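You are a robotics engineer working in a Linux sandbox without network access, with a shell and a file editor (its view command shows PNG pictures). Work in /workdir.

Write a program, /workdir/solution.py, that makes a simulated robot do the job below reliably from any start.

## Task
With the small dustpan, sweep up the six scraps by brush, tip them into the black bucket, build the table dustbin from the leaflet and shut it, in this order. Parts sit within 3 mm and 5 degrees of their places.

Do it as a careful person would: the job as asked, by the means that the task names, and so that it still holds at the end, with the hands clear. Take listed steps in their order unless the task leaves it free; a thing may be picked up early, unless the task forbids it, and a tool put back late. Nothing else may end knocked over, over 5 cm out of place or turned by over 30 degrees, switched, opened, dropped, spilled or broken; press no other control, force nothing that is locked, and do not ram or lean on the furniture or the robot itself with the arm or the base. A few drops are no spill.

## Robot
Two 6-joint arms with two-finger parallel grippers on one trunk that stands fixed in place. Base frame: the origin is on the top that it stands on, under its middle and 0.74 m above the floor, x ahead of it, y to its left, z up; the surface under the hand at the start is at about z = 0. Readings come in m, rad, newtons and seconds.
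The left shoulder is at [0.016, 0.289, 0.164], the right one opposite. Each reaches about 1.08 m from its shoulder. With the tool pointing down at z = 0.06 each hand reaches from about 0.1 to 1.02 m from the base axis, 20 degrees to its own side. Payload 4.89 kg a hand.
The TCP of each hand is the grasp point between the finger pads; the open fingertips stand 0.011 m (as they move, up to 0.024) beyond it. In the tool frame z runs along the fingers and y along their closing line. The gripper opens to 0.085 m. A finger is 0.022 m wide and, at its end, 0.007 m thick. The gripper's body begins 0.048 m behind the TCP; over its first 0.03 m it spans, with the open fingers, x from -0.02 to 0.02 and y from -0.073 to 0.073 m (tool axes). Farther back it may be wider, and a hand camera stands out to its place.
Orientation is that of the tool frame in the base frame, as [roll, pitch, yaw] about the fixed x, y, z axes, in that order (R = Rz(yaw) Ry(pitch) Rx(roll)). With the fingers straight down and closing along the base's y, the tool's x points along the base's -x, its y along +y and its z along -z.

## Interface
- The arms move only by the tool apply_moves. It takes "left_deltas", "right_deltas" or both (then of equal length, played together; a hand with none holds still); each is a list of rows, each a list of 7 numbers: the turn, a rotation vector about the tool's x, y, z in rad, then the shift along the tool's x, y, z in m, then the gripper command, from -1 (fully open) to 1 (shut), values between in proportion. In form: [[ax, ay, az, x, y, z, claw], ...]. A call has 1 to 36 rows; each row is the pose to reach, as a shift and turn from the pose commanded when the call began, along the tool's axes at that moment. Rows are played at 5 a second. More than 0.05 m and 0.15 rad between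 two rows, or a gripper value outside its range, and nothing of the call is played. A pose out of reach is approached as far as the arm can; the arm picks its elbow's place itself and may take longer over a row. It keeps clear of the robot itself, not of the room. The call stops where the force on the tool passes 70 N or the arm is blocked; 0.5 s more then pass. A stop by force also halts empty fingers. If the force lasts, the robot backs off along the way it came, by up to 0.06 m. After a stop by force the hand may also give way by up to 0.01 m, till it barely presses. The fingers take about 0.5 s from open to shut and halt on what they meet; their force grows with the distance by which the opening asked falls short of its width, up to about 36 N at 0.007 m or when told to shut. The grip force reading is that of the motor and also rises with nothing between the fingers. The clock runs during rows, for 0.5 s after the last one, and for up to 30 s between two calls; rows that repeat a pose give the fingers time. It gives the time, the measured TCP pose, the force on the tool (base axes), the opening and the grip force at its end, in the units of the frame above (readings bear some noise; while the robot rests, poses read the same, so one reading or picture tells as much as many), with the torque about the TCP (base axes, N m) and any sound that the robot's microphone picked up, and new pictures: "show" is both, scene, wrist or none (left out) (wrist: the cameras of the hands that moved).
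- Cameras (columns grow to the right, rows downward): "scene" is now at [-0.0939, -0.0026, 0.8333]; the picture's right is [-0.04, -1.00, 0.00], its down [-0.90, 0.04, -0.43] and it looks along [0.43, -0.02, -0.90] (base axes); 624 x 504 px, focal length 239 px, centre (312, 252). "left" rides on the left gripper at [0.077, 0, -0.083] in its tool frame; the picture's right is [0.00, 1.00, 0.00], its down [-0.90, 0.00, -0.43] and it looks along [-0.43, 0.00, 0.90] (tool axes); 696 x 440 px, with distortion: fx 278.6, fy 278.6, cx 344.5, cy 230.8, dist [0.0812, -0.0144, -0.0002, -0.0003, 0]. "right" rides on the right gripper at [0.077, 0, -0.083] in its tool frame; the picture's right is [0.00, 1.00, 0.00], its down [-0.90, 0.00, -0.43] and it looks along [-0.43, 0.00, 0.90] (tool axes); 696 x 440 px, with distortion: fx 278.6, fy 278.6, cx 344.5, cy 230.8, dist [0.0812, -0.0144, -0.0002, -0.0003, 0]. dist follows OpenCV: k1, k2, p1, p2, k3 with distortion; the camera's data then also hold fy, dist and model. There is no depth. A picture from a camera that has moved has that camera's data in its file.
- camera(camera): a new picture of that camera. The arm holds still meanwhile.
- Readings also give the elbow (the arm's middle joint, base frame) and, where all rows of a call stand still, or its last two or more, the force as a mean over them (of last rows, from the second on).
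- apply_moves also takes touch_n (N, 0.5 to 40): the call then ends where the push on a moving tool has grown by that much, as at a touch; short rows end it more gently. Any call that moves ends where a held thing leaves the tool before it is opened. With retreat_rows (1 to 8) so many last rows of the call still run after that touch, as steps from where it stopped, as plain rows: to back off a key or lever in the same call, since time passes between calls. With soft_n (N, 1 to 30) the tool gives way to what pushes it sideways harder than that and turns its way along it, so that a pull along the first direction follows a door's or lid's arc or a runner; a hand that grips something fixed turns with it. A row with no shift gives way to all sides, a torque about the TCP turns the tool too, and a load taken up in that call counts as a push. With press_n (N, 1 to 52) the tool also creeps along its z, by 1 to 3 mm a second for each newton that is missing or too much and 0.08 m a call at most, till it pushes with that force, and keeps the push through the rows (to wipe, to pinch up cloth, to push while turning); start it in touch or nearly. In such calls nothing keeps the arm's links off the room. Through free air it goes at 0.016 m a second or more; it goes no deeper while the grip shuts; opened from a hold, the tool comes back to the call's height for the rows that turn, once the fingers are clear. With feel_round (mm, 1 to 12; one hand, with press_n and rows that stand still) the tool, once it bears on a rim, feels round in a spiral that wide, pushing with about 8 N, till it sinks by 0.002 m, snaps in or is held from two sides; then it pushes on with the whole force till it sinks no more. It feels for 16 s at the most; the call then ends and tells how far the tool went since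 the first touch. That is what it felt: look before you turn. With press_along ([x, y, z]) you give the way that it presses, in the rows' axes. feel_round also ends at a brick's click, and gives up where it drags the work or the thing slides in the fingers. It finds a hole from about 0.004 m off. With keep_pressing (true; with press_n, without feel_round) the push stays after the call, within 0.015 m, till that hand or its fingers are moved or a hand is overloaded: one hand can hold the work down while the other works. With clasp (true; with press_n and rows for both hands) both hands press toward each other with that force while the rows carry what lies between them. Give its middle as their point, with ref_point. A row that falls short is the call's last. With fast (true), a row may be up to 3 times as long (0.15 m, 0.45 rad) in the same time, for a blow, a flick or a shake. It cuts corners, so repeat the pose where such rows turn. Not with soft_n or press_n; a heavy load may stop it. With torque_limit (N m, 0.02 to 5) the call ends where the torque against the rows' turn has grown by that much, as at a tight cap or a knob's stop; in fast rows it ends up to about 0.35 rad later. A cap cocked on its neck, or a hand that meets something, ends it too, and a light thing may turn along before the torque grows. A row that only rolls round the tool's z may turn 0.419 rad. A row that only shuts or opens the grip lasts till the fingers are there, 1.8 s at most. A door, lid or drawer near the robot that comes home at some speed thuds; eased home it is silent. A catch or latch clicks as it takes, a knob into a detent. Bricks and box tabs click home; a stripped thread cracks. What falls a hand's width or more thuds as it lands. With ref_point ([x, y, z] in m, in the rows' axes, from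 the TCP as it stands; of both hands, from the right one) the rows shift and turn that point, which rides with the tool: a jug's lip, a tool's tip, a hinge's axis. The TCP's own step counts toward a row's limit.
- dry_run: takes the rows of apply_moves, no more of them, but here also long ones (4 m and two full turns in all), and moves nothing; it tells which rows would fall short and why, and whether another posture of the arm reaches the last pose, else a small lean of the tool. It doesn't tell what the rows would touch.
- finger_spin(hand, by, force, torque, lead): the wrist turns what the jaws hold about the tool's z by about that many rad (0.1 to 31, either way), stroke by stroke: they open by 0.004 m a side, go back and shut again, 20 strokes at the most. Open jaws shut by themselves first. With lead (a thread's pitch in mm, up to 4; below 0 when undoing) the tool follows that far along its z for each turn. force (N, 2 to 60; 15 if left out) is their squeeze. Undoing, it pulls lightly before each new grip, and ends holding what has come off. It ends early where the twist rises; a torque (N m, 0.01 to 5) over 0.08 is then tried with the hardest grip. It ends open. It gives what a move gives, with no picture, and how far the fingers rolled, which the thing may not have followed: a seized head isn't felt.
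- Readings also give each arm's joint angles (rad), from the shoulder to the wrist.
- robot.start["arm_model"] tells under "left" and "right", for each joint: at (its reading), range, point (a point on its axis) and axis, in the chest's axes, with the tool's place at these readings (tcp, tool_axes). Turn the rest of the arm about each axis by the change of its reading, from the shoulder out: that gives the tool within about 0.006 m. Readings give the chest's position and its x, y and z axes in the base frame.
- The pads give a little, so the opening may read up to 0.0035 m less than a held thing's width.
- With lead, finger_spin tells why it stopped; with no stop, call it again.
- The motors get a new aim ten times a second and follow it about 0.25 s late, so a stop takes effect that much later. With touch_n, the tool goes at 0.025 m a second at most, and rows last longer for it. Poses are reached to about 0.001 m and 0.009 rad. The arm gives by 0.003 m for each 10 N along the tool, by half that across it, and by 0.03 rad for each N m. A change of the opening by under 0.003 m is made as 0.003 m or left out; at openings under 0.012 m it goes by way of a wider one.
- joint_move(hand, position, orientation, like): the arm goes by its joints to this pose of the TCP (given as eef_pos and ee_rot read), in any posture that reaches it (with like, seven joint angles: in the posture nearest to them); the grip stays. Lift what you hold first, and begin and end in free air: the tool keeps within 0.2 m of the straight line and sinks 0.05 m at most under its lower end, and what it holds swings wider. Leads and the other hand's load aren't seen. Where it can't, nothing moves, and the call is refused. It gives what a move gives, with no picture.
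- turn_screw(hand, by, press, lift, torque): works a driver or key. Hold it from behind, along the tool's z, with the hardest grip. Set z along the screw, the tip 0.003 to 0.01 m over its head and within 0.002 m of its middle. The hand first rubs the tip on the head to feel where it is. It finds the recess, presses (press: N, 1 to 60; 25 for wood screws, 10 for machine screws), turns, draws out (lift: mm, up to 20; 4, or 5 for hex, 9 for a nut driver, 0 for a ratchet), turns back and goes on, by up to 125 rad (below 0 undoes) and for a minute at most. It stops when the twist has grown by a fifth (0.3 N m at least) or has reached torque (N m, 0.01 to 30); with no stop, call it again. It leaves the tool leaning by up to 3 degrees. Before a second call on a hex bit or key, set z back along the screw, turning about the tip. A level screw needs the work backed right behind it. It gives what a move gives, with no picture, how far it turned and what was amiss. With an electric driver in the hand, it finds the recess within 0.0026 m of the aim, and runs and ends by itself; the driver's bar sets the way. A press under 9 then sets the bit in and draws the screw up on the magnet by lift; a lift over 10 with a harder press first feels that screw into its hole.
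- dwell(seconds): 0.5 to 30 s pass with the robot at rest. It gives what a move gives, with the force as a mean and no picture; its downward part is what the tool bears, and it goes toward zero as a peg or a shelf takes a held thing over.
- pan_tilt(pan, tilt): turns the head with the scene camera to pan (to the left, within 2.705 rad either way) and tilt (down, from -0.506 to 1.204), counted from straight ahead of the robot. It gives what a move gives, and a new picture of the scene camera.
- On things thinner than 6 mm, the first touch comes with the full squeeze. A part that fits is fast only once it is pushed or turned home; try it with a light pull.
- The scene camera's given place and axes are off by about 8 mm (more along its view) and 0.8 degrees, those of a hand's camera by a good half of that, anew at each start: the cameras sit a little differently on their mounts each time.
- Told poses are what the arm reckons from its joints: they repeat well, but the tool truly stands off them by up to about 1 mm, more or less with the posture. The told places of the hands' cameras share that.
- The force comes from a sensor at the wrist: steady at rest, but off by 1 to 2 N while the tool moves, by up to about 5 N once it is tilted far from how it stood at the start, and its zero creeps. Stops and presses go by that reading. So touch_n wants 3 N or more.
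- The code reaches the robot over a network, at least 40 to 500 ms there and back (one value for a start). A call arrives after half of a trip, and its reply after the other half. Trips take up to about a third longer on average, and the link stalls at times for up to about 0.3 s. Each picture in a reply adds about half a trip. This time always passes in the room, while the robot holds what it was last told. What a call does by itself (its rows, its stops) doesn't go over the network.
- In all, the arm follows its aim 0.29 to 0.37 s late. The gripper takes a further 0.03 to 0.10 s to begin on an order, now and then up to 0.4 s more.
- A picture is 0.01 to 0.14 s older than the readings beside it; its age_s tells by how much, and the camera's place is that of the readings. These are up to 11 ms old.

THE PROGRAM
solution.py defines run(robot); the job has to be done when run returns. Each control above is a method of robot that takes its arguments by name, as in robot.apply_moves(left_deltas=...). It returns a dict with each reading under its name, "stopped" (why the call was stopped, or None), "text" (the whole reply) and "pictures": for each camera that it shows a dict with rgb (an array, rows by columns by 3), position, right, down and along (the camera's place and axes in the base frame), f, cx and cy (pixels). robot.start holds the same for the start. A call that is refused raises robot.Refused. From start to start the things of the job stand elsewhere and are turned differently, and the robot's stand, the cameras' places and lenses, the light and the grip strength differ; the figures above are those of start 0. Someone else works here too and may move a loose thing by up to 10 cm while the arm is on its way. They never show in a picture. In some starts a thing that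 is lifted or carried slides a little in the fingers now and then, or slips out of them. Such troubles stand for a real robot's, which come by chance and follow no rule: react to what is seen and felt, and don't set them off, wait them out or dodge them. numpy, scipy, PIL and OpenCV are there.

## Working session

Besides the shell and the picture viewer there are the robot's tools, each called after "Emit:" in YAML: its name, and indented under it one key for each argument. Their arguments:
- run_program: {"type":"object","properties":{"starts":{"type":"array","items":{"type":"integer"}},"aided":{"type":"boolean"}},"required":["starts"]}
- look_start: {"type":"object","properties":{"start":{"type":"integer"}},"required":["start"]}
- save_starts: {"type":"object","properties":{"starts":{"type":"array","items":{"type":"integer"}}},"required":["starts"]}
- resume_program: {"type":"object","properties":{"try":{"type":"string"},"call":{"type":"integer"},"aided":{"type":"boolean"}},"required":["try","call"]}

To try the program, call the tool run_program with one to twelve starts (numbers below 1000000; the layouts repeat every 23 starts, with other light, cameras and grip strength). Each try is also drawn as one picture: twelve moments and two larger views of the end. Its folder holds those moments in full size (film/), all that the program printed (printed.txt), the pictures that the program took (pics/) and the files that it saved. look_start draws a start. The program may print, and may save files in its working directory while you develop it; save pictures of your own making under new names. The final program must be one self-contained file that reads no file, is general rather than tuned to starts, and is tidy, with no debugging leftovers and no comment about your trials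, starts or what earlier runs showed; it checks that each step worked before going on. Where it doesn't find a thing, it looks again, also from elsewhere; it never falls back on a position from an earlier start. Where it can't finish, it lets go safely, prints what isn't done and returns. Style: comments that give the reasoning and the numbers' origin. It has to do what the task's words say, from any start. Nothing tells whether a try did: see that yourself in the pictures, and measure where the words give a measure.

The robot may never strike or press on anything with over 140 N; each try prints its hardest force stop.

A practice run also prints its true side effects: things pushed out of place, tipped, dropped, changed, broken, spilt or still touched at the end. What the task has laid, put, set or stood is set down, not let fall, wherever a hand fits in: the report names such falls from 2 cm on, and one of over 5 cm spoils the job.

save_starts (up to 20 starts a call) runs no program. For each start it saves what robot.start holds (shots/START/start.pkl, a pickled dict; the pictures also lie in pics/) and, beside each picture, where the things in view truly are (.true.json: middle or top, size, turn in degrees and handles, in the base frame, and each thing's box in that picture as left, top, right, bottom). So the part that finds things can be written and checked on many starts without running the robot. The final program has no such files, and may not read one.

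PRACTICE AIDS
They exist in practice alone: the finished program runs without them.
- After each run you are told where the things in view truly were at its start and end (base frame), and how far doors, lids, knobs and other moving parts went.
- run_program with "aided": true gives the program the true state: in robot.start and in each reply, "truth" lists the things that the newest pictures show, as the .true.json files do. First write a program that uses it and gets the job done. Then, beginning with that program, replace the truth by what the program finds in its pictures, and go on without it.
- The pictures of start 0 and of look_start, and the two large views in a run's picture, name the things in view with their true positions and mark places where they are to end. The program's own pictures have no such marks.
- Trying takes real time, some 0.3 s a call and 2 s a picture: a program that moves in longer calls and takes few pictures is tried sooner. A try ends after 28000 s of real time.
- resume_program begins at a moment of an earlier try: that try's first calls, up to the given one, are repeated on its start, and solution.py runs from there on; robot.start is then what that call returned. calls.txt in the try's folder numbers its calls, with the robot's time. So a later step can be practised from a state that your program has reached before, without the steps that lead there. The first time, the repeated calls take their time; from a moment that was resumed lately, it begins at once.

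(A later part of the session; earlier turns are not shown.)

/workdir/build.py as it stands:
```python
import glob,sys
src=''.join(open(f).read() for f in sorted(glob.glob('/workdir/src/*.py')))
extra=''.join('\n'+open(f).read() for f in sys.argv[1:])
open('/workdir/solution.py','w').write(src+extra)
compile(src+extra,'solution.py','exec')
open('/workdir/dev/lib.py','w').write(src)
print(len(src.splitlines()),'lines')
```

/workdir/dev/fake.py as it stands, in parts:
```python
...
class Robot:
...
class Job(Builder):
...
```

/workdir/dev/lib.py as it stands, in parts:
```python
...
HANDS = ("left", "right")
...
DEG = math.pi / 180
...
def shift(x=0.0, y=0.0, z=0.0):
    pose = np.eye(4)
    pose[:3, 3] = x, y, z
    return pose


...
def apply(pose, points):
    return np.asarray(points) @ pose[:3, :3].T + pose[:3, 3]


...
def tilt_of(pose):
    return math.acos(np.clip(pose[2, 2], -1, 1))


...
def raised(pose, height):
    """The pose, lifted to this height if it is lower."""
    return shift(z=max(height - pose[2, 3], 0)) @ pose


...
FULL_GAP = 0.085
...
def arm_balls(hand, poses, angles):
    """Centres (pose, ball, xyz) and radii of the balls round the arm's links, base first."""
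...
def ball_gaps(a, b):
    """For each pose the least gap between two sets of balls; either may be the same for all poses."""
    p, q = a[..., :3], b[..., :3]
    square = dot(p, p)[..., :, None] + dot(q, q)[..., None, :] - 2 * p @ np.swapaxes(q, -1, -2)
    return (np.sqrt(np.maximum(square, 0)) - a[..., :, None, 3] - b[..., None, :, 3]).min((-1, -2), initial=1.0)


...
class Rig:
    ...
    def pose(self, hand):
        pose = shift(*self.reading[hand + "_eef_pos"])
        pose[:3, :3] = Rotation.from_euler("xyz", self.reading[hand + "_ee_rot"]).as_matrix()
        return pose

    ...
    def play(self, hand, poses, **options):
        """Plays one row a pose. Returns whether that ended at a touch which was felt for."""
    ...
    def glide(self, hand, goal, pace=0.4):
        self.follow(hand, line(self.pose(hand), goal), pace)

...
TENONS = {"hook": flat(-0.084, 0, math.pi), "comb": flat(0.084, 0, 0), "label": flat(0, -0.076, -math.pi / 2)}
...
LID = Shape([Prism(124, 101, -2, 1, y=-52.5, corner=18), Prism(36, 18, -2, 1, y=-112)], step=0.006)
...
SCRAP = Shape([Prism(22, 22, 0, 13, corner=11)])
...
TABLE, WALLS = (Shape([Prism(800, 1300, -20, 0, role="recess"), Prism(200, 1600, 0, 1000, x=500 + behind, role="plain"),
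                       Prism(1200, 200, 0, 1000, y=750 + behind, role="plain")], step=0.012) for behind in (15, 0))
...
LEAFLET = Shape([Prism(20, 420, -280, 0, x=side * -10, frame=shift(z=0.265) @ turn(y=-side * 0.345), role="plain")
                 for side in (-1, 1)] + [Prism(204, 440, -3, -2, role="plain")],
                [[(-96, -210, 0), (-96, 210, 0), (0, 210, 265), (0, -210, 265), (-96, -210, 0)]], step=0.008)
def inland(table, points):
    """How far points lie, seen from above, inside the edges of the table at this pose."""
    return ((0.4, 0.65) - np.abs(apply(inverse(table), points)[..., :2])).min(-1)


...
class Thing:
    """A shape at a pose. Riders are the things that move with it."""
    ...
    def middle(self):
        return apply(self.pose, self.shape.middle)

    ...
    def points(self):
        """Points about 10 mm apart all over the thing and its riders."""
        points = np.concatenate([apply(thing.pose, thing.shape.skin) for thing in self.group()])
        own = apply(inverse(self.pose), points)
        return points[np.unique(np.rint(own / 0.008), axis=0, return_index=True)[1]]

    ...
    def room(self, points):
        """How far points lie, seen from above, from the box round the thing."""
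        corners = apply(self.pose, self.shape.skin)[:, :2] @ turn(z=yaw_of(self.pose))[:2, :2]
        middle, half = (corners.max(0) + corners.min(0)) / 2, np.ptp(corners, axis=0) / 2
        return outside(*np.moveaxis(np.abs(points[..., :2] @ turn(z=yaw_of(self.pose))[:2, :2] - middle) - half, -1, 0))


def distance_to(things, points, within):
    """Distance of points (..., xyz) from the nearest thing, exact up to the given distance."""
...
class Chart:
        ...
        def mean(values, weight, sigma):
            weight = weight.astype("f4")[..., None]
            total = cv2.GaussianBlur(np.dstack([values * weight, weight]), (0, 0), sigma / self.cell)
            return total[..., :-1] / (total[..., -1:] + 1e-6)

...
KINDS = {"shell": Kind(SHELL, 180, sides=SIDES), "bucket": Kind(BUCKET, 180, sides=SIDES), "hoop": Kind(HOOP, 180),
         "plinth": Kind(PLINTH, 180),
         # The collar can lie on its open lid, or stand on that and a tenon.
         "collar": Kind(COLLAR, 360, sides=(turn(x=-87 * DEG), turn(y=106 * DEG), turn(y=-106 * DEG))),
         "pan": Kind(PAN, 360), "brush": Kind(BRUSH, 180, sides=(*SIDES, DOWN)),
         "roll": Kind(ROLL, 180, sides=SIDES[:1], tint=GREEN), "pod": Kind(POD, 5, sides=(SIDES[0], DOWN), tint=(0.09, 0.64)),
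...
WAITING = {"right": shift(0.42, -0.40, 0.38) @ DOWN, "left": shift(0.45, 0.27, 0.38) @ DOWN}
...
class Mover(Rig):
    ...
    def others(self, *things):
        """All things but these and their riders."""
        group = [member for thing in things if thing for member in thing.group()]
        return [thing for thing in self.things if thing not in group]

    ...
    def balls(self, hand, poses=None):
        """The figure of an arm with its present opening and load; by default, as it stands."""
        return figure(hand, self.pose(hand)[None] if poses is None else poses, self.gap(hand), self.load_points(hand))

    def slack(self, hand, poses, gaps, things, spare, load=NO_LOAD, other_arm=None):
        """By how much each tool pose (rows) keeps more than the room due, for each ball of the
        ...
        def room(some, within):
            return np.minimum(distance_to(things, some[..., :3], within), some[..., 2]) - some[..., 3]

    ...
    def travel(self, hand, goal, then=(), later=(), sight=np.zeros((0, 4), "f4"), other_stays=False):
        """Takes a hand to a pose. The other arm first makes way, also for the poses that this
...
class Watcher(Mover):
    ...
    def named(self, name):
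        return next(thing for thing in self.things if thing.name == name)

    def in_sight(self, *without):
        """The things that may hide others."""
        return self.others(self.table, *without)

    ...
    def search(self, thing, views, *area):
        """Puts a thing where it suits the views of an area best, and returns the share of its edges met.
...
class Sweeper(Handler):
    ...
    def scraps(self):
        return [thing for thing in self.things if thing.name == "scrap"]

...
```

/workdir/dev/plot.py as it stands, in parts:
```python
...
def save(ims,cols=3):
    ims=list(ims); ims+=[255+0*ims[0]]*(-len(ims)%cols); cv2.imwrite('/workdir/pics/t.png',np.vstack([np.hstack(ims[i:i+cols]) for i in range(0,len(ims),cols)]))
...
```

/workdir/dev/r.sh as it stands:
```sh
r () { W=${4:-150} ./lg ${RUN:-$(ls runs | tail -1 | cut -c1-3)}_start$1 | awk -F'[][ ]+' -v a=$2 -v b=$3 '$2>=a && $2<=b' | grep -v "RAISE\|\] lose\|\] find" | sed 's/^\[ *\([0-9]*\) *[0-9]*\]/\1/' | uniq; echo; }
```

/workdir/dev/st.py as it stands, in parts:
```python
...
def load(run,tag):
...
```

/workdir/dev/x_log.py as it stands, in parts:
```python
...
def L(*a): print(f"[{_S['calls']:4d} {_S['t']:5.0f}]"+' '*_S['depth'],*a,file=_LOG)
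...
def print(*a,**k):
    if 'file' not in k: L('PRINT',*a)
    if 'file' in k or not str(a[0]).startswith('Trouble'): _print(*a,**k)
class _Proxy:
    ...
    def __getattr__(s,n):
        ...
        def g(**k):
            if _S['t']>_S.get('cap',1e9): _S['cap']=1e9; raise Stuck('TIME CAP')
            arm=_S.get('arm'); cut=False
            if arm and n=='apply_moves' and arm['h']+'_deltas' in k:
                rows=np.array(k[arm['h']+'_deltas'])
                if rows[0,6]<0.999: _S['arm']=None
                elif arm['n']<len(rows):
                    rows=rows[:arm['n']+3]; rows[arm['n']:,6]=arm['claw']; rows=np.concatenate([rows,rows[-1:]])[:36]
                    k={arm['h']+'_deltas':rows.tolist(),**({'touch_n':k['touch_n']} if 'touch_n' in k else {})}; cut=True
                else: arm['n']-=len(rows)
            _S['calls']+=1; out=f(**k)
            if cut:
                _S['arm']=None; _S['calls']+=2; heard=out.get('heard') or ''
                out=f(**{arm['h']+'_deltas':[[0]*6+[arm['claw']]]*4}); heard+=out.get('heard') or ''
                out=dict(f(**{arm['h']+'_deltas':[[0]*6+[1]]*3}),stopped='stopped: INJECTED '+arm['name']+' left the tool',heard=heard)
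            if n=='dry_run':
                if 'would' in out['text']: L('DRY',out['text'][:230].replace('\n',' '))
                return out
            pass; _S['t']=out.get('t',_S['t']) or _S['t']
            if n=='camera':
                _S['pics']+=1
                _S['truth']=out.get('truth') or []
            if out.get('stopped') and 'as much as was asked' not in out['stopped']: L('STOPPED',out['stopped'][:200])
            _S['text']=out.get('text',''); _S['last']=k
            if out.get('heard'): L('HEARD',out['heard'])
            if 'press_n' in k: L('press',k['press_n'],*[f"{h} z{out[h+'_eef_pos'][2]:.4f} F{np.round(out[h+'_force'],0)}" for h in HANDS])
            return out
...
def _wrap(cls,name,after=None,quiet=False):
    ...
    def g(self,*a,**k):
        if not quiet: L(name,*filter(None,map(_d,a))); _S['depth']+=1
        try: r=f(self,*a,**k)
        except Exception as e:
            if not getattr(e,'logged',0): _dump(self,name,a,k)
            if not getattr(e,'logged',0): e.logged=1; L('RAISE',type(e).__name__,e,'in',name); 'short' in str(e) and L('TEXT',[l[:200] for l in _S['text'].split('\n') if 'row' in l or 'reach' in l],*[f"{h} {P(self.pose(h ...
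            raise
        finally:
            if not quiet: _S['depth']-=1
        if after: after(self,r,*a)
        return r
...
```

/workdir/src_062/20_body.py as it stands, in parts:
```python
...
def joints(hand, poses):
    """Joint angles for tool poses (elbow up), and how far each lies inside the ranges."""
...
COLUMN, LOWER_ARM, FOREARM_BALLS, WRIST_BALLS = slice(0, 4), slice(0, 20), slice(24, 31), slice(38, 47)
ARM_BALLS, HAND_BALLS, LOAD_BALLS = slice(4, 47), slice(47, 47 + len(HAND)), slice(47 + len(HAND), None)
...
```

```bash
cd /workdir/dev; export OMP_NUM_THREADS=1; cat why.py; ls ../runs/062_start36/*.pkl; cat > q8.py <<'EOF'
from st import *
from why import why
j,name,a,k=load('062_start36','949_')
h='right'; print(name,j.pose(h).round(3),np.round(j.reading[h+'_joint angles'],2),j.reading[h+'_elbow'])
print(joints(h,j.pose(h)[None]))
B=j.balls(h)[0]
ts=j.others(j.load[h])
for t in ts:
    d=distance_to([t],B[ARM_BALLS,:3],0.2)-B[ARM_BALLS,3]
    if d.min()<0.06: print(t.name,t.middle().round(3),d.min().round(4),d.argmin(),B[ARM_BALLS][d.argmin()].round(3))
print(B[ARM_BALLS].round(3)); print(FOREARM_BALLS,ARM_BALLS,WRIST_BALLS,LOWER_ARM)
for n in TENONS:
    K=KINDS[n]; c=K.shape.points.mean(0)
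    print(n,c.round(4),K.shape.middle.round(4))
    for r in K.rests:
        P=apply(r,np.concatenate([K.shape.skin,K.shape.points])); foot=P[P[:,2]<P[:,2].min()+0.0008][:,:2].astype('f4'); C=apply(r,c)
        m=cv2.pointPolygonTest(cv2.convexHull(foot*1000),tuple(map(float,C[:2]*1000)),True)
        print('   t%.0f'%(tilt_of(r)/DEG),r[2,:3].round(2),'margin %.1f h %.1f angle %.0f'%(m,C[2]*1000,math.atan2(m,C[2]*1000)/DEG))
EOF
python3 q8.py; cat ../src/20_body.py
```

```text
from lib import *
def why(job,hand,poses,gap=None,things=None,spare=TRANSIT,load=NO_LOAD,other=None):
    things=job.others(job.load[hand]) if things is None else things; gap=job.gap(hand) if gap is None else gap
    S=job.slack(hand,poses,gap,things,spare,load,other); nh=len(HAND)
    names=[f'arm{i+4}' for i in range(43)]+[f'hand{i}' for i in range(nh)]+['load']*len(load)+['joints','own','forearm','wrist','loadarm','mast','trunk','barred','other']
    B=figure(hand,poses,gap,load)[:,4:]; out=[]
    for i,r in enumerate(S):
        if r.min()<0:
            c=r.argmin(); t=''
            if c<B.shape[1]: t=min(things,key=lambda t:t.distance(B[i,c:c+1,:3])[0]).name if things else ''
            if names[c]=='joints': q=joints(hand,poses[i:i+1])[0][0]; t=str(int(np.minimum(q-JOINT_LOW,JOINT_HIGH-q).argmin())+1)
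            out.append(f'{i}:{names[c]}/{t}{r.min()*1000:.0f}')
    return f'n={len(poses)} '+' '.join(out[::1+len(out)//6])
../runs/062_start36/at451_travel.pkl
../runs/062_start36/at949_put.pkl
../runs/062_start36/looks.pkl
../runs/062_start36/snap1.pkl
../runs/062_start36/snap10.pkl
../runs/062_start36/snap11.pkl
../runs/062_start36/snap12.pkl
../runs/062_start36/snap13.pkl
../runs/062_start36/snap2.pkl
../runs/062_start36/snap3.pkl
../runs/062_start36/snap4.pkl
../runs/062_start36/snap5.pkl
../runs/062_start36/snap6.pkl
../runs/062_start36/snap7.pkl
../runs/062_start36/snap8.pkl
../runs/062_start36/snap9.pkl
put [[ 0.463 -0.231  0.856  0.302]
 [-0.109 -0.973 -0.204 -0.165]
 [ 0.88   0.001 -0.476  0.049]
 [ 0.     0.     0.     1.   ]] [ 1.    0.67  0.    2.66  3.88  2.55 -2.2 ] [0.1962, -0.1941, 0.498]
(array([[ 1.00343575,  0.66614762,  2.66203052,  3.8725117 ,  2.55190207,
        -2.20115406]]), array([0.08796948]))
pan [ 0.099 -0.244  0.02 ] 0.0304 32 [ 0.094 -0.217  0.113  0.043]
[[ 0.018 -0.393  0.164  0.06 ]
 [-0.005 -0.379  0.164  0.06 ]
 [-0.028 -0.364  0.164  0.06 ]
 [-0.05  -0.35   0.164  0.06 ]
 [-0.073 -0.335  0.164  0.06 ]
 [-0.056 -0.346  0.164  0.053]
 [-0.042 -0.324  0.197  0.053]
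 [-0.028 -0.302  0.231  0.053]
 [-0.014 -0.279  0.264  0.053]
 [ 0.    -0.257  0.297  0.053]
 [ 0.014 -0.235  0.331  0.053]
 [ 0.028 -0.213  0.364  0.053]
 [ 0.042 -0.191  0.398  0.053]
 [ 0.057 -0.169  0.431  0.053]
 [ 0.071 -0.147  0.465  0.053]
 [ 0.085 -0.124  0.498  0.053]
 [ 0.184 -0.188  0.498  0.058]
 [ 0.149 -0.165  0.498  0.058]
 [ 0.113 -0.142  0.498  0.058]
 [ 0.077 -0.12   0.498  0.058]
 [ 0.195 -0.195  0.498  0.042]
 [ 0.191 -0.202  0.455  0.042]
 [ 0.187 -0.208  0.412  0.042]
 [ 0.182 -0.215  0.37   0.042]
 [ 0.178 -0.222  0.327  0.042]
 [ 0.174 -0.229  0.284  0.042]
 [ 0.169 -0.236  0.241  0.042]
 [ 0.165 -0.242  0.198  0.042]
 [ 0.161 -0.249  0.156  0.042]
 [ 0.156 -0.256  0.113  0.042]
 [ 0.173 -0.267  0.113  0.043]
 [ 0.134 -0.242  0.113  0.043]
 [ 0.094 -0.217  0.113  0.043]
 [ 0.055 -0.192  0.113  0.043]
 [ 0.049 -0.188  0.113  0.043]
 [ 0.072 -0.152  0.139  0.043]
 [ 0.095 -0.116  0.165  0.043]
 [ 0.078 -0.112  0.174  0.043]
 [ 0.104 -0.118  0.16   0.043]
 [ 0.129 -0.124  0.145  0.043]
 [ 0.155 -0.13   0.131  0.043]
 [ 0.181 -0.136  0.117  0.043]
 [ 0.206 -0.142  0.103  0.043]]
slice(24, 31, None) slice(4, 47, None) slice(38, 47, None) slice(0, 20, None)
hook [ 0.0092 -0.      0.0131] [ 0.0085 -0.      0.012 ]
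   t176 [ 0.06  0.   -1.  ] margin 14.4 h 10.2 angle 55
   t90 [1. 0. 0.] margin 8.9 h 16.2 angle 29
   t0 [0. 0. 1.] margin -2.2 h 13.1 angle -9
   t38 [-0.62  0.    0.78] margin 10.6 h 8.9 angle 50
   t90 [-1.  0.  0.] margin -0.4 h 14.8 angle -2
   t90 [ 0. -1.  0.] margin -2.2 h 15.0 angle -8
   t90 [0. 1. 0.] margin -2.2 h 15.0 angle -8
comb [ 0.0099 -0.      0.0143] [ 0.0075 -0.      0.011 ]
   t179 [-0.02  0.   -1.  ] margin 12.0 h 7.7 angle 57
   t90 [1. 0. 0.] margin 7.7 h 16.9 angle 25
   t0 [0. 0. 1.] margin -2.9 h 14.3 angle -11
   t42 [-0.67  0.    0.74] margin 9.1 h 8.7 angle 46
   t90 [ 0. -1.  0.] margin 7.6 h 15.0 angle 27
   t90 [0. 1. 0.] margin 7.6 h 15.0 angle 27
label [0.0021 0.     0.0097] [0.0013 0.     0.011 ]
   t180 [-0.  0. -1.] margin 7.5 h 12.3 angle 31
   t90 [1. 0. 0.] margin 9.7 h 9.1 angle 47
   t0 [0. 0. 1.] margin 4.9 h 9.7 angle 27
   t90 [-1.  0.  0.] margin 7.7 h 7.5 angle 46
   t90 [ 0. -1.  0.] margin -4.9 h 21.0 angle -13
   t90 [0. 1. 0.] margin -4.9 h 21.0 angle -13
# ---------------------------------------------------------------------------------------
# The robot's body. The link lengths are those of robot.start["arm_model"]; the left arm is
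# the mirror image of the right one. The robot keeps clear only of itself, so the arms are
# modelled as chains of balls to keep them off the room and the things.
# ---------------------------------------------------------------------------------------

MIRROR = {"left": np.array([1.0, -1.0, 1.0]), "right": np.ones(3)}
SHOULDER = np.array([0.06, -0.42, 0.1638])
UPPER_ARM, FOREARM, SIDE_STEP, WRIST_LINK, HAND_LENGTH = 0.425, 0.392, 0.134, 0.1, 0.242
# Joint ranges less a reserve. The elbow is stopped by the upper arm at 2.78 rad, and both it
# and the fifth joint are kept off their stretched positions, where the arm is hard to steer.
JOINT_LOW = np.array([-2.9, -1.55, 0.45, -1.05, 0.35, -2.98])
JOINT_HIGH = np.array([2.9, 1.85, 2.75, 4.65, 2.79, 2.98])
FULL_GAP = 0.085
UP = np.array([0.0, 0.0, 1.0])


def tip_reach(gap):
    """How far the fingertips stand beyond the TCP. The fingers swing on 57 mm links, from
    11 mm when open to 24 mm when shut."""
    return np.sqrt(0.0571 ** 2 - (gap / 2 - 0.0049) ** 2) - 0.0325


def joints(hand, poses):
    """Joint angles for tool poses (elbow up), and how far each lies inside the ranges."""
    x, z = poses[:, :3, 0] * MIRROR[hand], poses[:, :3, 2] * MIRROR[hand]
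    wrist = poses[:, :3, 3] * MIRROR[hand] - HAND_LENGTH * z - SHOULDER
    radius = np.maximum(np.hypot(wrist[:, 0], wrist[:, 1]), SIDE_STEP)
    q1 = np.arctan2(wrist[:, 1], wrist[:, 0]) - np.arcsin(SIDE_STEP / radius)
    ahead = np.stack([np.cos(q1), np.sin(q1), 0 * q1], 1)
    inward = np.cross(UP, ahead)
    link = np.cross(z, inward)
    q5 = np.arctan2(norm(link), dot(z, inward))
    link /= norm(link)[:, None] + 1e-12
    out, high = dot(wrist - WRIST_LINK * link, ahead), (wrist - WRIST_LINK * link)[:, 2]
    cosine = (out ** 2 + high ** 2 - UPPER_ARM ** 2 - FOREARM ** 2) / (2 * UPPER_ARM * FOREARM)
    q3 = np.arccos(np.clip(cosine, -1, 1))
    q2 = np.arctan2(out, high) - np.arctan2(FOREARM * np.sin(q3), UPPER_ARM + FOREARM * np.cos(q3))
    q4 = q2 + q3 + np.arctan2(link[:, 2], dot(link, ahead))
    q6 = np.arctan2(-dot(x, np.cross(z, link)), -dot(x, link))
    angles = np.stack([q1, q2, q3, q4, q5, q6], 1)
    reserve = np.minimum(angles - JOINT_LOW, JOINT_HIGH - angles).min(1)
    return angles, np.minimum(reserve, 10 * (radius - SIDE_STEP - 0.015))


def arm_balls(hand, poses, angles):
    """Centres (pose, ball, xyz) and radii of the balls round the arm's links, base first."""
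    q1, q2, q3 = angles[:, :1], angles[:, 1:2], angles[:, 2:3]
    ahead = np.concatenate([np.cos(q1), np.sin(q1), 0 * q1], 1)
    inward = np.cross(UP, ahead)
    shoulder = SHOULDER + 0 * ahead
    elbow = shoulder + UPPER_ARM * (np.sin(q2) * ahead + np.cos(q2) * UP)
    joint4 = elbow + FOREARM * (np.sin(q2 + q3) * ahead + np.cos(q2 + q3) * UP)
    z = poses[:, :3, 2] * MIRROR[hand]
    wrist = poses[:, :3, 3] * MIRROR[hand] - HAND_LENGTH * z
    links = ((shoulder - 0.15 * UP, shoulder + 0.02 * UP, 0.064, 4),
             (shoulder + 0.05 * inward, shoulder + 0.158 * inward, 0.06, 5),
             (shoulder + 0.138 * inward, elbow + 0.138 * inward, 0.053, 11),
             (elbow + 0.02 * inward, elbow + 0.147 * inward, 0.058, 4),
             (elbow + 0.007 * inward, joint4 + 0.007 * inward, 0.042, 10),
             (joint4 - 0.013 * inward, joint4 + 0.127 * inward, 0.043, 4),
             (joint4 + SIDE_STEP * inward, wrist, 0.043, 3),
             (wrist - 0.02 * z, wrist + 0.13 * z, 0.043, 6))
    centres = [a[:, None] + (b - a)[:, None] * np.linspace(0, 1, n)[:, None] for a, b, _, n in links]
    radii = np.concatenate([np.full(n, radius) for _, _, radius, n in links])
    return np.concatenate(centres, 1) * MIRROR[hand], radii


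def finger_balls(side):
    """Rows as in HAND for one finger: its pad, 22 mm wide and 7 mm thick, and the links behind
    the pad, which bulge outward."""
    pad = [(x, 0.0035, 1, -back, 1, 0.0038) for back in (0.0035, 0.009, 0.015) for x in (-0.008, -0.003, 0.003, 0.008)]
    links = [(0.0055, 0.006, 1, -0.024, 1, 0.006), (0.0055, 0.007, 1, -0.034, 1, 0.007), (0.010, 0.009, 1, -0.046, 1, 0.009),
             (0.007, 0.023, 1, -0.052, 1, 0.009), (0.007, 0.043, 0.4, -0.062, 0.5, 0.012), (0.007, 0.054, 0, -0.102, 1.5, 0.014)]
    return np.concatenate([pad, links, np.array(links) * (-1, 1, 1, 1, 1, 1)]) * (1, side, side, 1, 1, 1)


# Balls round the gripper's body, its camera and its fingers, in the tool frame. A row holds x,
# y and its growth with half the gap, z and its growth with the fingertips' reach, and the radius.
# The camera sits on a collar of 53.5 mm radius, which begins 83 mm behind the TCP.
HAND = np.concatenate([[(0, 0, 0, -0.098, 0, 0.036), (0, 0.026, 0, -0.088, 0, 0.024), (0, -0.026, 0, -0.088, 0, 0.024),
                        (0.077, 0, 0, -0.095, 0, 0.026), (0.05, 0, 0, -0.112, 0, 0.022)],
                       [(0.043 * math.cos(angle), side * 0.043 * math.sin(angle), 0, -0.093, 0, 0.012)
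                        for angle in np.array([35, 60, 120, 145, 168]) * DEG for side in (-1, 1)],
                       finger_balls(-1), finger_balls(1)])
NO_LOAD = np.zeros((0, 3))


def hand_balls(gaps):
    """The centres (gap, ball, xyz) of the hand's balls in the tool frame."""
    gaps = np.reshape(gaps, (-1, 1))
    return np.stack([HAND[:, 0] + 0 * gaps, HAND[:, 1] + HAND[:, 2] * gaps / 2, HAND[:, 3] + HAND[:, 4] * tip_reach(gaps)], -1)


def carried(poses, points):
    """Where points of the tool frame are (pose, point, xyz) at these poses."""
    return points @ poses[:, :3, :3].transpose(0, 2, 1) + poses[:, None, :3, 3]


def figure(hand, poses, gaps, load=NO_LOAD):
    """An arm with its hand and the points of its load, as balls (pose, ball, x y z radius)."""
    arm, radii = arm_balls(hand, poses, joints(hand, poses)[0])
    centres = np.concatenate([arm, carried(poses, hand_balls(gaps)), carried(poses, load)], 1)
    radii = np.concatenate([radii, HAND[:, 5], np.zeros(len(load))])
    return np.dstack([centres, np.broadcast_to(radii, centres.shape[:2])]).astype("f4")


# The parts of a figure.
COLUMN, LOWER_ARM, FOREARM_BALLS, WRIST_BALLS = slice(0, 4), slice(0, 20), slice(24, 31), slice(38, 47)
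ARM_BALLS, HAND_BALLS, LOAD_BALLS = slice(4, 47), slice(47, 47 + len(HAND)), slice(47 + len(HAND), None)
# The camera mast: its foot at the origin, and the pole 0.1 m behind that.
MAST = np.array([(0, 0, 0.01, 0.052), (0, 0, 0.05, 0.05), (-0.05, 0, 0.07, 0.035)]
                + [(-0.1, 0, z, 0.028) for z in np.arange(0.08, 0.85, 0.04)], "f4")
# The space round the mast, up to the chest and along the pole, from which the robot keeps its hands.
TRUNK = np.concatenate([[(-0.03, 0, z, 0.05) for z in (0.07, 0.115, 0.16)], MAST[3:] + (0, 0, 0, 0.047)]).astype("f4")


def from_feet(points):
    """How far points lie, seen from above, from the feet of the arms and of the mast."""
    feet = ((0.06, 0.42, 0.076), (0.06, -0.42, 0.076), (0, 0, 0.052))
    return np.min([norm(points[..., :2] - (x, y)) - radius for x, y, radius in feet], 0)


def ball_gaps(a, b):
    """For each pose the least gap between two sets of balls; either may be the same for all poses."""
    p, q = a[..., :3], b[..., :3]
    square = dot(p, p)[..., :, None] + dot(q, q)[..., None, :] - 2 * p @ np.swapaxes(q, -1, -2)
    return (np.sqrt(np.maximum(square, 0)) - a[..., :, None, 3] - b[..., None, :, 3]).min((-1, -2), initial=1.0)


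def swing(hand, a, b, winding=0):
    """Poses from a (left out) to b, along which the base joint turns one way only, so that
    the low shoulder sweeps no farther than it does at the ends. The tool turns about the
    vertical (winding adds full turns to that), which keeps a level load level."""
    ends = np.stack([a, b])
    q1 = joints(hand, ends)[0][:, 0]
    wrist = (ends[:, :3, 3] - HAND_LENGTH * ends[:, :3, 2]) * MIRROR[hand] - SHOULDER
    out = np.sqrt(np.maximum(dot(wrist[:, :2], wrist[:, :2]) - SIDE_STEP ** 2, 0))
    yaw = yaw_of(b @ inverse(a)) + 2 * math.pi * winding
    lean = rotvec(inverse(a) @ turn(z=-yaw) @ b)
    way = math.hypot(np.ptp(q1) * (out.max() + 0.1), norm(wrist[1] - wrist[0])) + HAND_LENGTH * norm(lean)
    count = max(2, math.ceil(max(way / 0.02, math.hypot(yaw, norm(lean)) / 0.05)))
    part = np.arange(1, count + 1) / count
    q, r, high = (v[0] + part * (v[1] - v[0]) for v in (q1, out, wrist[:, 2]))
    centre = np.stack([r * np.cos(q) - SIDE_STEP * np.sin(q), r * np.sin(q) + SIDE_STEP * np.cos(q), high], 1)
    poses = np.tile(np.eye(4), (count, 1, 1))
    poses[:, :3, :3] = (Rotation.from_rotvec(part[:, None] * yaw * UP).as_matrix() @ a[:3, :3]
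                        @ Rotation.from_rotvec(part[:, None] * lean).as_matrix())
    poses[:, :3, 3] = (centre + SHOULDER) * MIRROR[hand] + HAND_LENGTH * poses[:, :3, 2]
    poses[-1] = b
    return poses
```

```bash
cd /workdir; ls runs/062_start36/film; grep -n "blocked" runs/0[45]*/log.txt runs/06*/log.txt | grep STOPPED | cut -c1-200; . dev/r.sh; RUN=062 r 36 954 1000 150 | head -30
```

```text
00_0s.png
01_45s.png
02_155s.png
03_224s.png
04_310s.png
05_484s.png
06_667s.png
07_1021s.png
08_1196s.png
09_1402s.png
10_1729s.png
11_1990s.png
runs/048_start10/log.txt:177:[ 379   649]   STOPPED stopped in row 9 (right hand): the arm was blocked (forearm on something outside); the commanded pose is now the measured one
runs/048_start4/log.txt:115:[ 254   464]   STOPPED stopped in row 5 (left hand): the arm was blocked (forearm on something outside); the commanded pose is now the measured one
runs/062_start36/log.txt:332:[ 949  1706]    STOPPED stopped in row 6 (right hand): the arm was blocked (forearm on something outside); the commanded pose is now the measured one
954 feel right True left [ 0.3 0.1 -10.7] F [ 0. 0. -1.]
975 locate label 0.6 (304.1 -181.0 9.6 y-57 t90.0) 
975 inspect label
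987 locate label 0.54 (304.3 -181.1 9.6 y-58 t90.0) 
987 close_on label <right w30 c2.40 at[-19. 0. 30.] lean45>
993 fu label pic181 0.75/137 d[0.4 0.5 0. ] 0.8deg (304.5 -180.7 9.6 y-57 t90.0) 
997 fu label pic182 0.76/75 d[0.3 0.3 0. ] 0.3deg (304.6 -180.6 9.6 y-57 t89.9) 
999 hold label pic183 0.89/75 0.87/75 d[-0.2 0. -0.1] r[-0. 0.1 -0.1] (304.5 -180.7 33.9 y-57 t90.0) 
999 put right to(318.7 -169.7 0.0 y-13 t0.0)
```

```bash
cd /workdir; python3 -c "
from PIL import Image
a=Image.open('runs/062_start36/film/10_1729s.png'); print(a.size); a=a.resize((a.width*2,a.height*2),Image.LANCZOS); a.crop((300,200,1100,800)).save('pics/t.png')"; . dev/r.sh; RUN=062 r 36 1000 1012 150; RUN=048 r 10 372 385 170;  RUN=048 r 4 248 258 170; grep -n "fu pan" runs/062_start36/log.txt | tail -4 | cut -c1-150
```

```text
(640, 400)
1004 hold label pic184 0.60/75 0.67/75 d[0.2 0.1 0.3] r[ 0.3 -0.7 -0. ] (319.2 -170.3 25.1 y-13 t0.9) 
1006 feel right True left [ 0.2 -0.3 -3.6] F [ 2. -0. 1.]
1010 fu label pic185 0.58/137 d[-0. -0. 0.] 1.9deg (318.7 -169.7 0.0 y-15 t0.0) 
1010 close_on label <right w42 c0.65 at[ 7. 0. 27.] lean0>

379 STOPPED stopped in row 9 (right hand): the arm was blocked (forearm on something outside); the commanded pose is now the measured one
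379 PRINT Trouble: the right hand stopped in row 9 (right hand): the arm was blocked (forearm on something outside); the commanded pose is now the measured one.
379 inspect hook

253 hold bucket pic45 0.39/131 0.73/136 SLID d[ 0.3 -6.6 5.4] r[5.8 0.3 0.2] (313.5 42.8 168.7 y90 t5.5) | T [ 0. 1. -0.] y-90.0 t6
253 fu plinth pic45 NOT 0.43/369 d[-0. -0. 0.] 0.0deg (322.9 42.4 -1.1 y-90 t0.0) | T [-1. -1. 1.] y-90.0 t0
253 fu plinth pic45 0.43/369 d[-0.5 -3. 0. ] 0.1deg (322.4 39.4 -1.1 y-91 t0.0) | T [-0. 2. 1.] y-90.0 t0
254 STOPPED stopped in row 5 (left hand): the arm was blocked (forearm on something outside); the commanded pose is now the measured one
254 PRINT Trouble: the left hand stopped in row 5 (left hand): the arm was blocked (forearm on something outside); the commanded pose is now the measured one.

103:[ 372   688]   fu pan pic69 0.57/222 d[-1.9 -0.3  0. ] 0.1deg (120.5 -133.2 0.0 y120 t0.0) 
106:[ 376   695]   fu pan pic70 0.59/85 d[-1.4 -1.  -0.2] 0.4deg (118.9 -133.9 -0.2 y120 t0.2) 
115:[ 403   746]   fu pan pic74 0.58/220 d[-1.8 -0.6  0. ] 0.2deg (20.4 -270.5 -0.0 y-72 t0.0) 
116:[ 424   784]  fu pan pic77 0.58/1017 d[-1.1  0.   0. ] 0.1deg (19.2 -270.4 -0.0 y-72 t0.0) 
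```

View /workdir/pics/t.png

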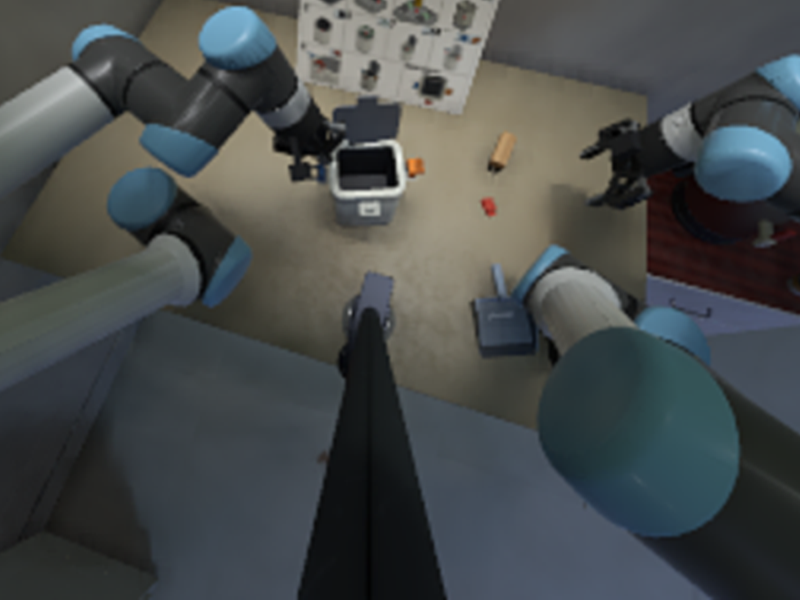

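```bash
cd /workdir/dev; export OMP_NUM_THREADS=1; cat > q8.py <<'EOF'
from st import *
j,name,a,k=load('062_start36','949_')
h='right'; B=j.balls(h)[0]; O=j.balls('left')[0]
print(j.pose('left')[:3,3],j.reading['left_elbow'],ball_gaps(B[ARM_BALLS],O)); print(j.reading['text'][:900])
print(j.table.pose.round(3)); print([(t.name,t.middle().round(3).tolist()) for t in j.things])
EOF
python3 q8.py; ls ../runs/048_start10 ../runs/048_start4 | head -40; sed -n 165,178p ../runs/048_start10/log.txt | cut -c1-170
```

```text
[0.215  0.1495 0.2275] [-0.2098, 0.526, 0.4749] 0.23423953
t: 1705.7
left_eef_pos: [0.215, 0.1495, 0.2275]
left_ee_rot: [-2.829, -0.002, -2.793]
left_force: [-0.7, 0.4, -1.8]
left_torque: [-0.14, -0.15, 0.03]
left_finger_gap: 0.0
left_finger_force: 24.1
left_joint angles: [0.4, -0.752, 0.0, 2.419, 1.883, 1.342, 0.773]
left_elbow: [-0.2098, 0.526, 0.4749]
right_eef_pos: [0.3021, -0.165, 0.0494]
right_ee_rot: [3.14, -1.075, -0.232]
right_force: [2.7, -0.9, -0.1]
right_torque: [0.2, 0.16, 0.02]
right_finger_gap: 0.0301
right_finger_force: 28.0
right_joint angles: [1.004, 0.668, 0.0, 2.662, 3.876, 2.552, -2.203]
right_elbow: [0.1962, -0.1941, 0.498]
right joints allow a turn about the tool's z of: [5.236, -0.873]
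the right forearm leant on something, up to 56 N
chest position: [0.0001, -0.0, 0.1639]
chest axes: [[1.0, 0.0, 0.0], [0.0, 1.0, 0.0], [0.0, 0.0, 1.0]]
head pan, tilt: [0.286, 1.157]
hardest press of base, trunk or arm so far: 56 N
stops so
[[1.    0.    0.    0.321]
 [0.    1.    0.    0.126]
 [0.    0.    1.    0.   ]
 [0.    0.    0.    1.   ]]
[('table', [0.321, 0.151, 0.5]), ('leaflet', [0.624, 0.129, 0.13]), ('shell', [0.242, 0.076, 0.081]), ('bucket', [0.242, 0.077, 0.103]), ('hoop', [0.245, 0.076, 0.155]), ('plinth', [0.242, 0.076, 0.011]), ('collar', [0.23, 0.071, 0.158]), ('lid', [0.298, 0.096, 0.233]), ('pan', [0.099, -0.244, 0.02]), ('brush', [0.437, -0.192, 0.027]), ('roll', [0.228, 0.112, 0.025]), ('roll', [0.255, 0.039, 0.025]), ('pod', [0.243, 0.075, 0.024]), ('comb', [0.273, -0.01, 0.156]), ('hook', [0.211, 0.163, 0.157]), ('label', [0.324, -0.171, 0.032])]
../runs/048_start10:
calls.txt
film
film.png
log.txt
looks.pkl
pics
printed.txt
snap10.pkl
snap11.pkl
snap12.pkl
snap13.pkl
snap2.pkl
snap3.pkl
snap4.pkl
snap5.pkl
snap6.pkl
snap7.pkl
snap8.pkl
snap9.pkl
solution.py

../runs/048_start4:
calls.txt
film
film.png
log.txt
looks.pkl
pics
printed.txt
snap2.pkl
snap3.pkl
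snap4.pkl
snap5.pkl
snap6.pkl
snap7.pkl
snap8.pkl
snap9.pkl
solution.py
[ 348   593] press collar
[ 349   595]  grip left 0.0
[ 353   602]  grip right 0.0
[ 357   609]  feel left False left [ 0.9  0.6 -0.8] F [0. 0. 1.]
[ 358   612]  feel right False left [-0.7 -0.3  0.2] F [-1.  1. -0.]
[ 359   615]  press 5 left z0.1939 F[ 1. -0.  2.] right z0.1926 F[-2.  1.  5.]
[ 360   617]  press 10 left z0.1928 F[ 0.  4. 10.] right z0.1924 F[-1. -4. 10.]
[ 361   619]  HEARD snap
[ 361   619]  press 15 left z0.1914 F[ 0.  7. 13.] right z0.1914 F[-2. -7. 14.]
[ 362   621] ==== 9 click the hook on (real 662s)
[ 362   621] seat hook 0.015
[ 362   621]  inspect hook
[ 379   649]   STOPPED stopped in row 9 (right hand): the arm was blocked (forearm on something outside); the commanded pose is now the measured one
[ 379   649]   RAISE Trouble the right hand stopped in row 9 (right hand): the arm was blocked (forearm on something outside); the commanded pose is now the measured one 
```

```bash
cd /workdir/dev; export OMP_NUM_THREADS=1; cat > exp_fore.py <<'EOF'
R=np.random.default_rng(1); h='right'
for hh in HANDS: job.glide(hh,raised(job.pose(hh),0.34),1.0)
for hh in HANDS: job.travel(hh,WAITING[hh],other_stays=True)
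N=400000
poses=np.tile(np.eye(4),(N,1,1)); poses[:,:3,:3]=Rotation.random(N,random_state=1).as_matrix(); poses[:,:3,3]=R.uniform((0.1,-0.9,0.15),(0.7,-0.1,0.4),(N,3))
q,res=joints(h,poses); poses=poses[res>0.15]; q=q[res>0.15]
B=arm_balls(h,poses,q)[0]
ok=(np.abs(B[:,33,2]-0.16)<0.01)&(B[:,40:,2].min(1)>0.21); poses,q,B=poses[ok],q[ok],B[ok]
tilt=np.abs(q[:,1]+q[:,2]-math.pi)
for want in cfg['tilts']:
    idx=np.argsort(np.abs(tilt-want*DEG))[:300]
    for i in idx:
        low=shift(z=-0.09)@poses[i]
        if joints(h,low[None])[1][0]<0.03: continue
        end=B[i,33]
        if inland(job.table.pose,end)<0.07 or min(t.room(end*(1,1,0)) for t in job.in_sight()+job.scraps())<0.11: continue
        if job.slack(h,np.array([poses[i],low]),FULL_GAP,job.things,0.005).min()<0: continue
        try: job.travel(h,poses[i])
        except NoWay: continue
        L('tilt',want,'q',q[i].round(2),'end',end.round(3))
        if cfg.get('dry'): break
        for k in range(1,36):
            try: job.play(h,[shift(z=-0.003*k)@poses[i]])
            except Trouble as e: L('trouble',e)
            txt=_S['text']; p=job.pose(h)[None]; qq=joints(h,p)[0]; z=arm_balls(h,p,qq)[0][0,33,2]
            if 'leant' in txt or 'blocked' in txt:
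                L('CONTACT at joint4 z',round(z,4),'tilt',round((qq[0,1]+qq[0,2]-math.pi)/DEG),[l for l in txt.split('\n') if 'leant' in l]); break
        else: L('none down to',z)
        job.glide(h,poses[i]); break
    else: L('no pose',want)
EOF
cat > q8.py <<'EOF'
from st import *
import lib,fake
d=pickle.load(open('/workdir/runs/062_start36/snap1.pkl','rb'))
S={'leaflet':LEAFLET,'table':WALLS,'lid':LID,'scrap':SCRAP}
job=fake.Job(fake.Robot(13),13); job.things=[Thing(n,S[n] if n in S else KINDS[n].shape,p) for n,p,_,_ in d['things']]; job.table=job.named('table')
exec(open('exp_fore.py').read(),dict(vars(lib),job=job,cfg=dict(tilts=[0,25,45],dry=1),L=print))
EOF
python3 q8.py
```

```text
tilt 0 q [-0.08  0.43  2.55  4.17  1.99 -0.65] end [ 0.298 -0.433  0.163]
tilt 25 q [0.02 0.6  2.12 4.33 1.96 0.86] end [ 0.46  -0.404  0.158]
tilt 45 q [-0.    0.71  1.83  4.41  0.74  1.58] end [ 0.558 -0.415  0.162]
```

```bash
cd /workdir; echo '{"cap":1500,"snap":"/workdir/runs/062_start36/snap1.pkl","exp":"/workdir/dev/exp_fore.py","tilts":[0,25,45]}' > dev/cfg.json; python3 build.py dev/x_log.py
```

```text
2897 lines
```

Emit:
run_program:
  starts: [36]
  aided: true

```text
start 36: the program ran to its end; ended at 119 s after 113 calls; force stops 0; side effects: none; picture: runs/063_start36/film.png
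truly, at the start (base frame, m): small dustpan middle [0.101, -0.243, 0.02], turned -71.0 degrees; black bucket middle [0.26, 0.531, 0.057], turned 34.0 degrees; bin plinth middle [0.208, 0.098, 0.011], turned 25.0 degrees; small bag roll middle [0.463, 0.029, 0.013], turned -77.0 degrees; small bag roll middle [0.293, -0.013, 0.013], turned -98.0 degrees; charcoal pod middle [0.375, -0.051, 0.012], turned 22.0 degrees; liner hoop middle [0.388, 0.182, 0.006], turned -128.0 degrees; bin shell middle [0.217, 0.304, 0.069], turned 0.0 degrees; lid collar middle [0.468, 0.459, 0.018], turned -162.0 degrees; brush comb middle [0.441, -0.083, 0.011], turned -45.0 degrees; brush hook middle [0.297, -0.202, 0.012], turned 13.0 degrees; label clip middle [0.393, -0.146, 0.009], turned 32.0 degrees; table bin lid middle [0.49, 0.392, 0.085], turned to 96.0 degrees (shut 0.0, open 96.0); leaflet middle [0.622, 0.121, 0.133], turned -88.0 degrees; hand brush middle [0.435, -0.192, 0.042], turned -10.0 degrees; bristles middle [0.436, -0.184, 0.015], turned to -0.0 degrees (shut -45.0, open 45.0)
truly, at the end (base frame, m): small dustpan middle [0.101, -0.243, 0.02], turned -71.0 degrees; black bucket middle [0.26, 0.531, 0.057], turned 34.0 degrees; bin plinth middle [0.208, 0.098, 0.011], turned 25.0 degrees; small bag roll middle [0.463, 0.029, 0.013], turned -77.0 degrees; small bag roll middle [0.293, -0.013, 0.013], turned -98.0 degrees; charcoal pod middle [0.375, -0.051, 0.012], turned 22.0 degrees; liner hoop middle [0.388, 0.182, 0.006], turned -128.0 degrees; bin shell middle [0.217, 0.304, 0.069], turned 0.0 degrees; lid collar middle [0.468, 0.459, 0.018], turned -162.0 degrees; brush comb middle [0.441, -0.083, 0.011], turned -45.0 degrees; brush hook middle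 [0.297, -0.202, 0.012], turned 13.0 degrees; label clip middle [0.393, -0.146, 0.009], turned 32.0 degrees; table bin lid middle [0.49, 0.392, 0.085], turned to 96.0 degrees (shut 0.0, open 96.0); leaflet middle [0.622, 0.121, 0.133], turned -88.0 degrees; hand brush middle [0.435, -0.192, 0.042], turned -10.0 degrees
truly, parts that move: table bin lid turns from 0 (shut) to 96 (open) degrees: 96 at the start, 96 to 96 on the way, 96 at the end; bristles turns from -45 (shut) to 45 (open) degrees: -0 at the start, -0 to -0 on the way, -0 at the end
```

```bash
cd /workdir; cut -c1-220 runs/063_start36/log.txt
```

```text
[  78    12] tilt 0 q [-0.08  0.43  2.55  4.17  1.99 -0.65] end [ 0.298 -0.433  0.163]
[ 110    42] CONTACT at joint4 z 0.0684 tilt 11 ['the right forearm leant on something, up to 63 N']
[ 114    49] tilt 25 q [0.02 0.6  2.12 4.33 1.96 0.86] end [ 0.46  -0.404  0.158]
[ 144    77] CONTACT at joint4 z 0.0686 tilt -13 ['the right forearm leant on something, up to 27 N']
[ 150    87] tilt 45 q [-0.    0.71  1.83  4.41  0.74  1.58] end [ 0.558 -0.415  0.162]
[ 182   116] CONTACT at joint4 z 0.0683 tilt -25 ['the right forearm leant on something, up to 21 N']
```

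```bash
cd /workdir/dev; export OMP_NUM_THREADS=1; python3 - <<'EOF'
import glob,re,os
for d in sorted(glob.glob('/workdir/runs/05[5-8]_start*')+glob.glob('/workdir/runs/062_start*')):
    fs=sorted(glob.glob(d+'/at*.pkl'),key=lambda f:int(re.search(r'at(\d+)',f)[1]))
    for f in fs:
        m=re.search(rb'hardest press of base, trunk or arm so far: (\d+)',open(f,'rb').read())
        if m and int(m[1])>0: print(os.path.basename(d),os.path.basename(f),m[1]); break
EOF
python3 - <<'EOF'
s=open('/workdir/dev/exp_fore.py').read()
s=s.replace("ok=(np.abs(B[:,33,2]-0.16)<0.01)&(B[:,40:,2].min(1)>0.21)","ok=(np.abs(B[:,40,2]-0.14)<0.01)&(B[:,33,2]>0.2)&(poses[:,2,0]>-0.3)")
s=s.replace("tilt=np.abs(q[:,1]+q[:,2]-math.pi)","tilt=np.arcsin(poses[:,2,2])").replace("(0.1,-0.9,0.15)","(0.1,-0.9,0.1)").replace("B[i,33]","B[i,40]").replace("[0][0,33,2]","[0][0,40,2]").replace("low=shift(z=-0.09)","low=shift(z=-0.07)").replace("range(1,36)","range(8,38)").replace("        for k in range(8","        job.glide(h,shift(z=-0.021)@poses[i])\n        for k in range(8")
s=s.replace("end.round(3))","end.round(3),'link',((B[i,40]-B[i,38])/0.1).round(2))")
open('/workdir/dev/exp_wrist.py','w').write(s)
EOF
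sed -i "s/exp_fore/exp_wrist/; s/tilts=\[0,25,45\]/tilts=[10,30,60]/" q8.py; python3 q8.py
cd ..; python3 - <<'EOF'
s=open('/workdir/dev/x_log.py').read()
s=s.replace("""            if out.get('heard'): L""","""            for l in _S['text'].split('\\n'):
                if 'leant' in l: L('PRINT LEANT',l)
            if out.get('heard'): L""")
open('/workdir/dev/x_log.py','w').write(s)
EOF
echo '{"cap":1500,"snap":"/workdir/runs/062_start36/snap1.pkl","exp":"/workdir/dev/exp_wrist.py","tilts":[10,30,60]}' > dev/cfg.json; python3 build.py dev/x_log.py
```

```text
062_start36 at949_put.pkl b'56'
tilt 10 q [-0.15  0.43  2.08  0.74  2.13  0.41] end [ 0.464 -0.346  0.135] link [-0.2   0.03 -0.98]
tilt 30 q [-0.3   0.65  1.67  0.18  1.98  1.89] end [ 0.566 -0.435  0.15 ] link [-0.52  0.16 -0.84]
no pose 60
2897 lines
```

Emit:
run_program:
  starts: [36]
  aided: true

```text
start 36: the program ran to its end; ended at 71 s after 65 calls; force stops 0; side effects: none; picture: runs/064_start36/film.png
truly, at the start (base frame, m): small dustpan middle [0.101, -0.243, 0.02], turned -71.0 degrees; black bucket middle [0.26, 0.531, 0.057], turned 34.0 degrees; bin plinth middle [0.208, 0.098, 0.011], turned 25.0 degrees; small bag roll middle [0.463, 0.029, 0.013], turned -77.0 degrees; small bag roll middle [0.293, -0.013, 0.013], turned -98.0 degrees; charcoal pod middle [0.375, -0.051, 0.012], turned 22.0 degrees; liner hoop middle [0.388, 0.182, 0.006], turned -128.0 degrees; bin shell middle [0.217, 0.304, 0.069], turned 0.0 degrees; lid collar middle [0.468, 0.459, 0.018], turned -162.0 degrees; brush comb middle [0.441, -0.083, 0.011], turned -45.0 degrees; brush hook middle [0.297, -0.202, 0.012], turned 13.0 degrees; label clip middle [0.393, -0.146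, 0.009], turned 32.0 degrees; table bin lid middle [0.49, 0.392, 0.085], turned to 96.0 degrees (shut 0.0, open 96.0); leaflet middle [0.622, 0.121, 0.133], turned -88.0 degrees; hand brush middle [0.435, -0.192, 0.042], turned -10.0 degrees; bristles middle [0.436, -0.184, 0.015], turned to -0.0 degrees (shut -45.0, open 45.0)
truly, at the end (base frame, m): small dustpan middle [0.101, -0.243, 0.02], turned -71.0 degrees; black bucket middle [0.26, 0.531, 0.057], turned 34.0 degrees; bin plinth middle [0.208, 0.098, 0.011], turned 25.0 degrees; small bag roll middle [0.463, 0.029, 0.013], turned -77.0 degrees; small bag roll middle [0.293, -0.013, 0.013], turned -98.0 degrees; charcoal pod middle [0.375, -0.051, 0.012], turned 22.0 degrees; liner hoop middle [0.388, 0.182, 0.006], turned -128.0 degrees; bin shell middle [0.217, 0.304, 0.069], turned 0.0 degrees; lid collar middle [0.468, 0.459, 0.018], turned -162.0 degrees; brush comb middle [0.441, -0.083, 0.011], turned -45.0 degrees; brush hook middle [0.297, -0.202, 0.012], turned 13.0 degrees; label clip middle [0.393, -0.146, 0.009], turned 32.0 degrees; table bin lid middle [0.49, 0.392, 0.085], turned to 96.0 degrees (shut 0.0, open 96.0); hand brush middle [0.435, -0.192, 0.042], turned -10.0 degrees; leaflet middle [0.622, 0.121, 0.133], turned -88.0 degrees
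truly, parts that move: table bin lid turns from 0 (shut) to 96 (open) degrees: 96 at the start, 96 to 96 on the way, 96 at the end; bristles turns from -45 (shut) to 45 (open) degrees: -0 at the start, -0 to -0 on the way, -0 at the end
```

```bash
cd /workdir; cut -c1-220 runs/064_start36/log.txt
```

```text
[  79    14] tilt 10 q [-0.15  0.43  2.08  0.74  2.13  0.41] end [ 0.464 -0.346  0.135] link [-0.2   0.03 -0.98]
[ 104    37] PRINT LEANT the right wrist leant on something, up to 14 N
[ 104    37] CONTACT at joint4 z 0.0428 tilt -23 ['the right wrist leant on something, up to 14 N']
[ 105    40] PRINT LEANT the right wrist leant on something, up to 17 N
[ 108    44] tilt 30 q [-0.3   0.65  1.67  0.18  1.98  1.89] end [ 0.566 -0.435  0.15 ] link [-0.52  0.16 -0.84]
[ 134    69] PRINT LEANT the right wrist leant on something, up to 17 N
[ 134    69] CONTACT at joint4 z 0.0539 tilt -36 ['the right wrist leant on something, up to 17 N']
[ 135    71] PRINT LEANT the right wrist leant on something, up to 17 N
[ 135    71] no pose 60
```

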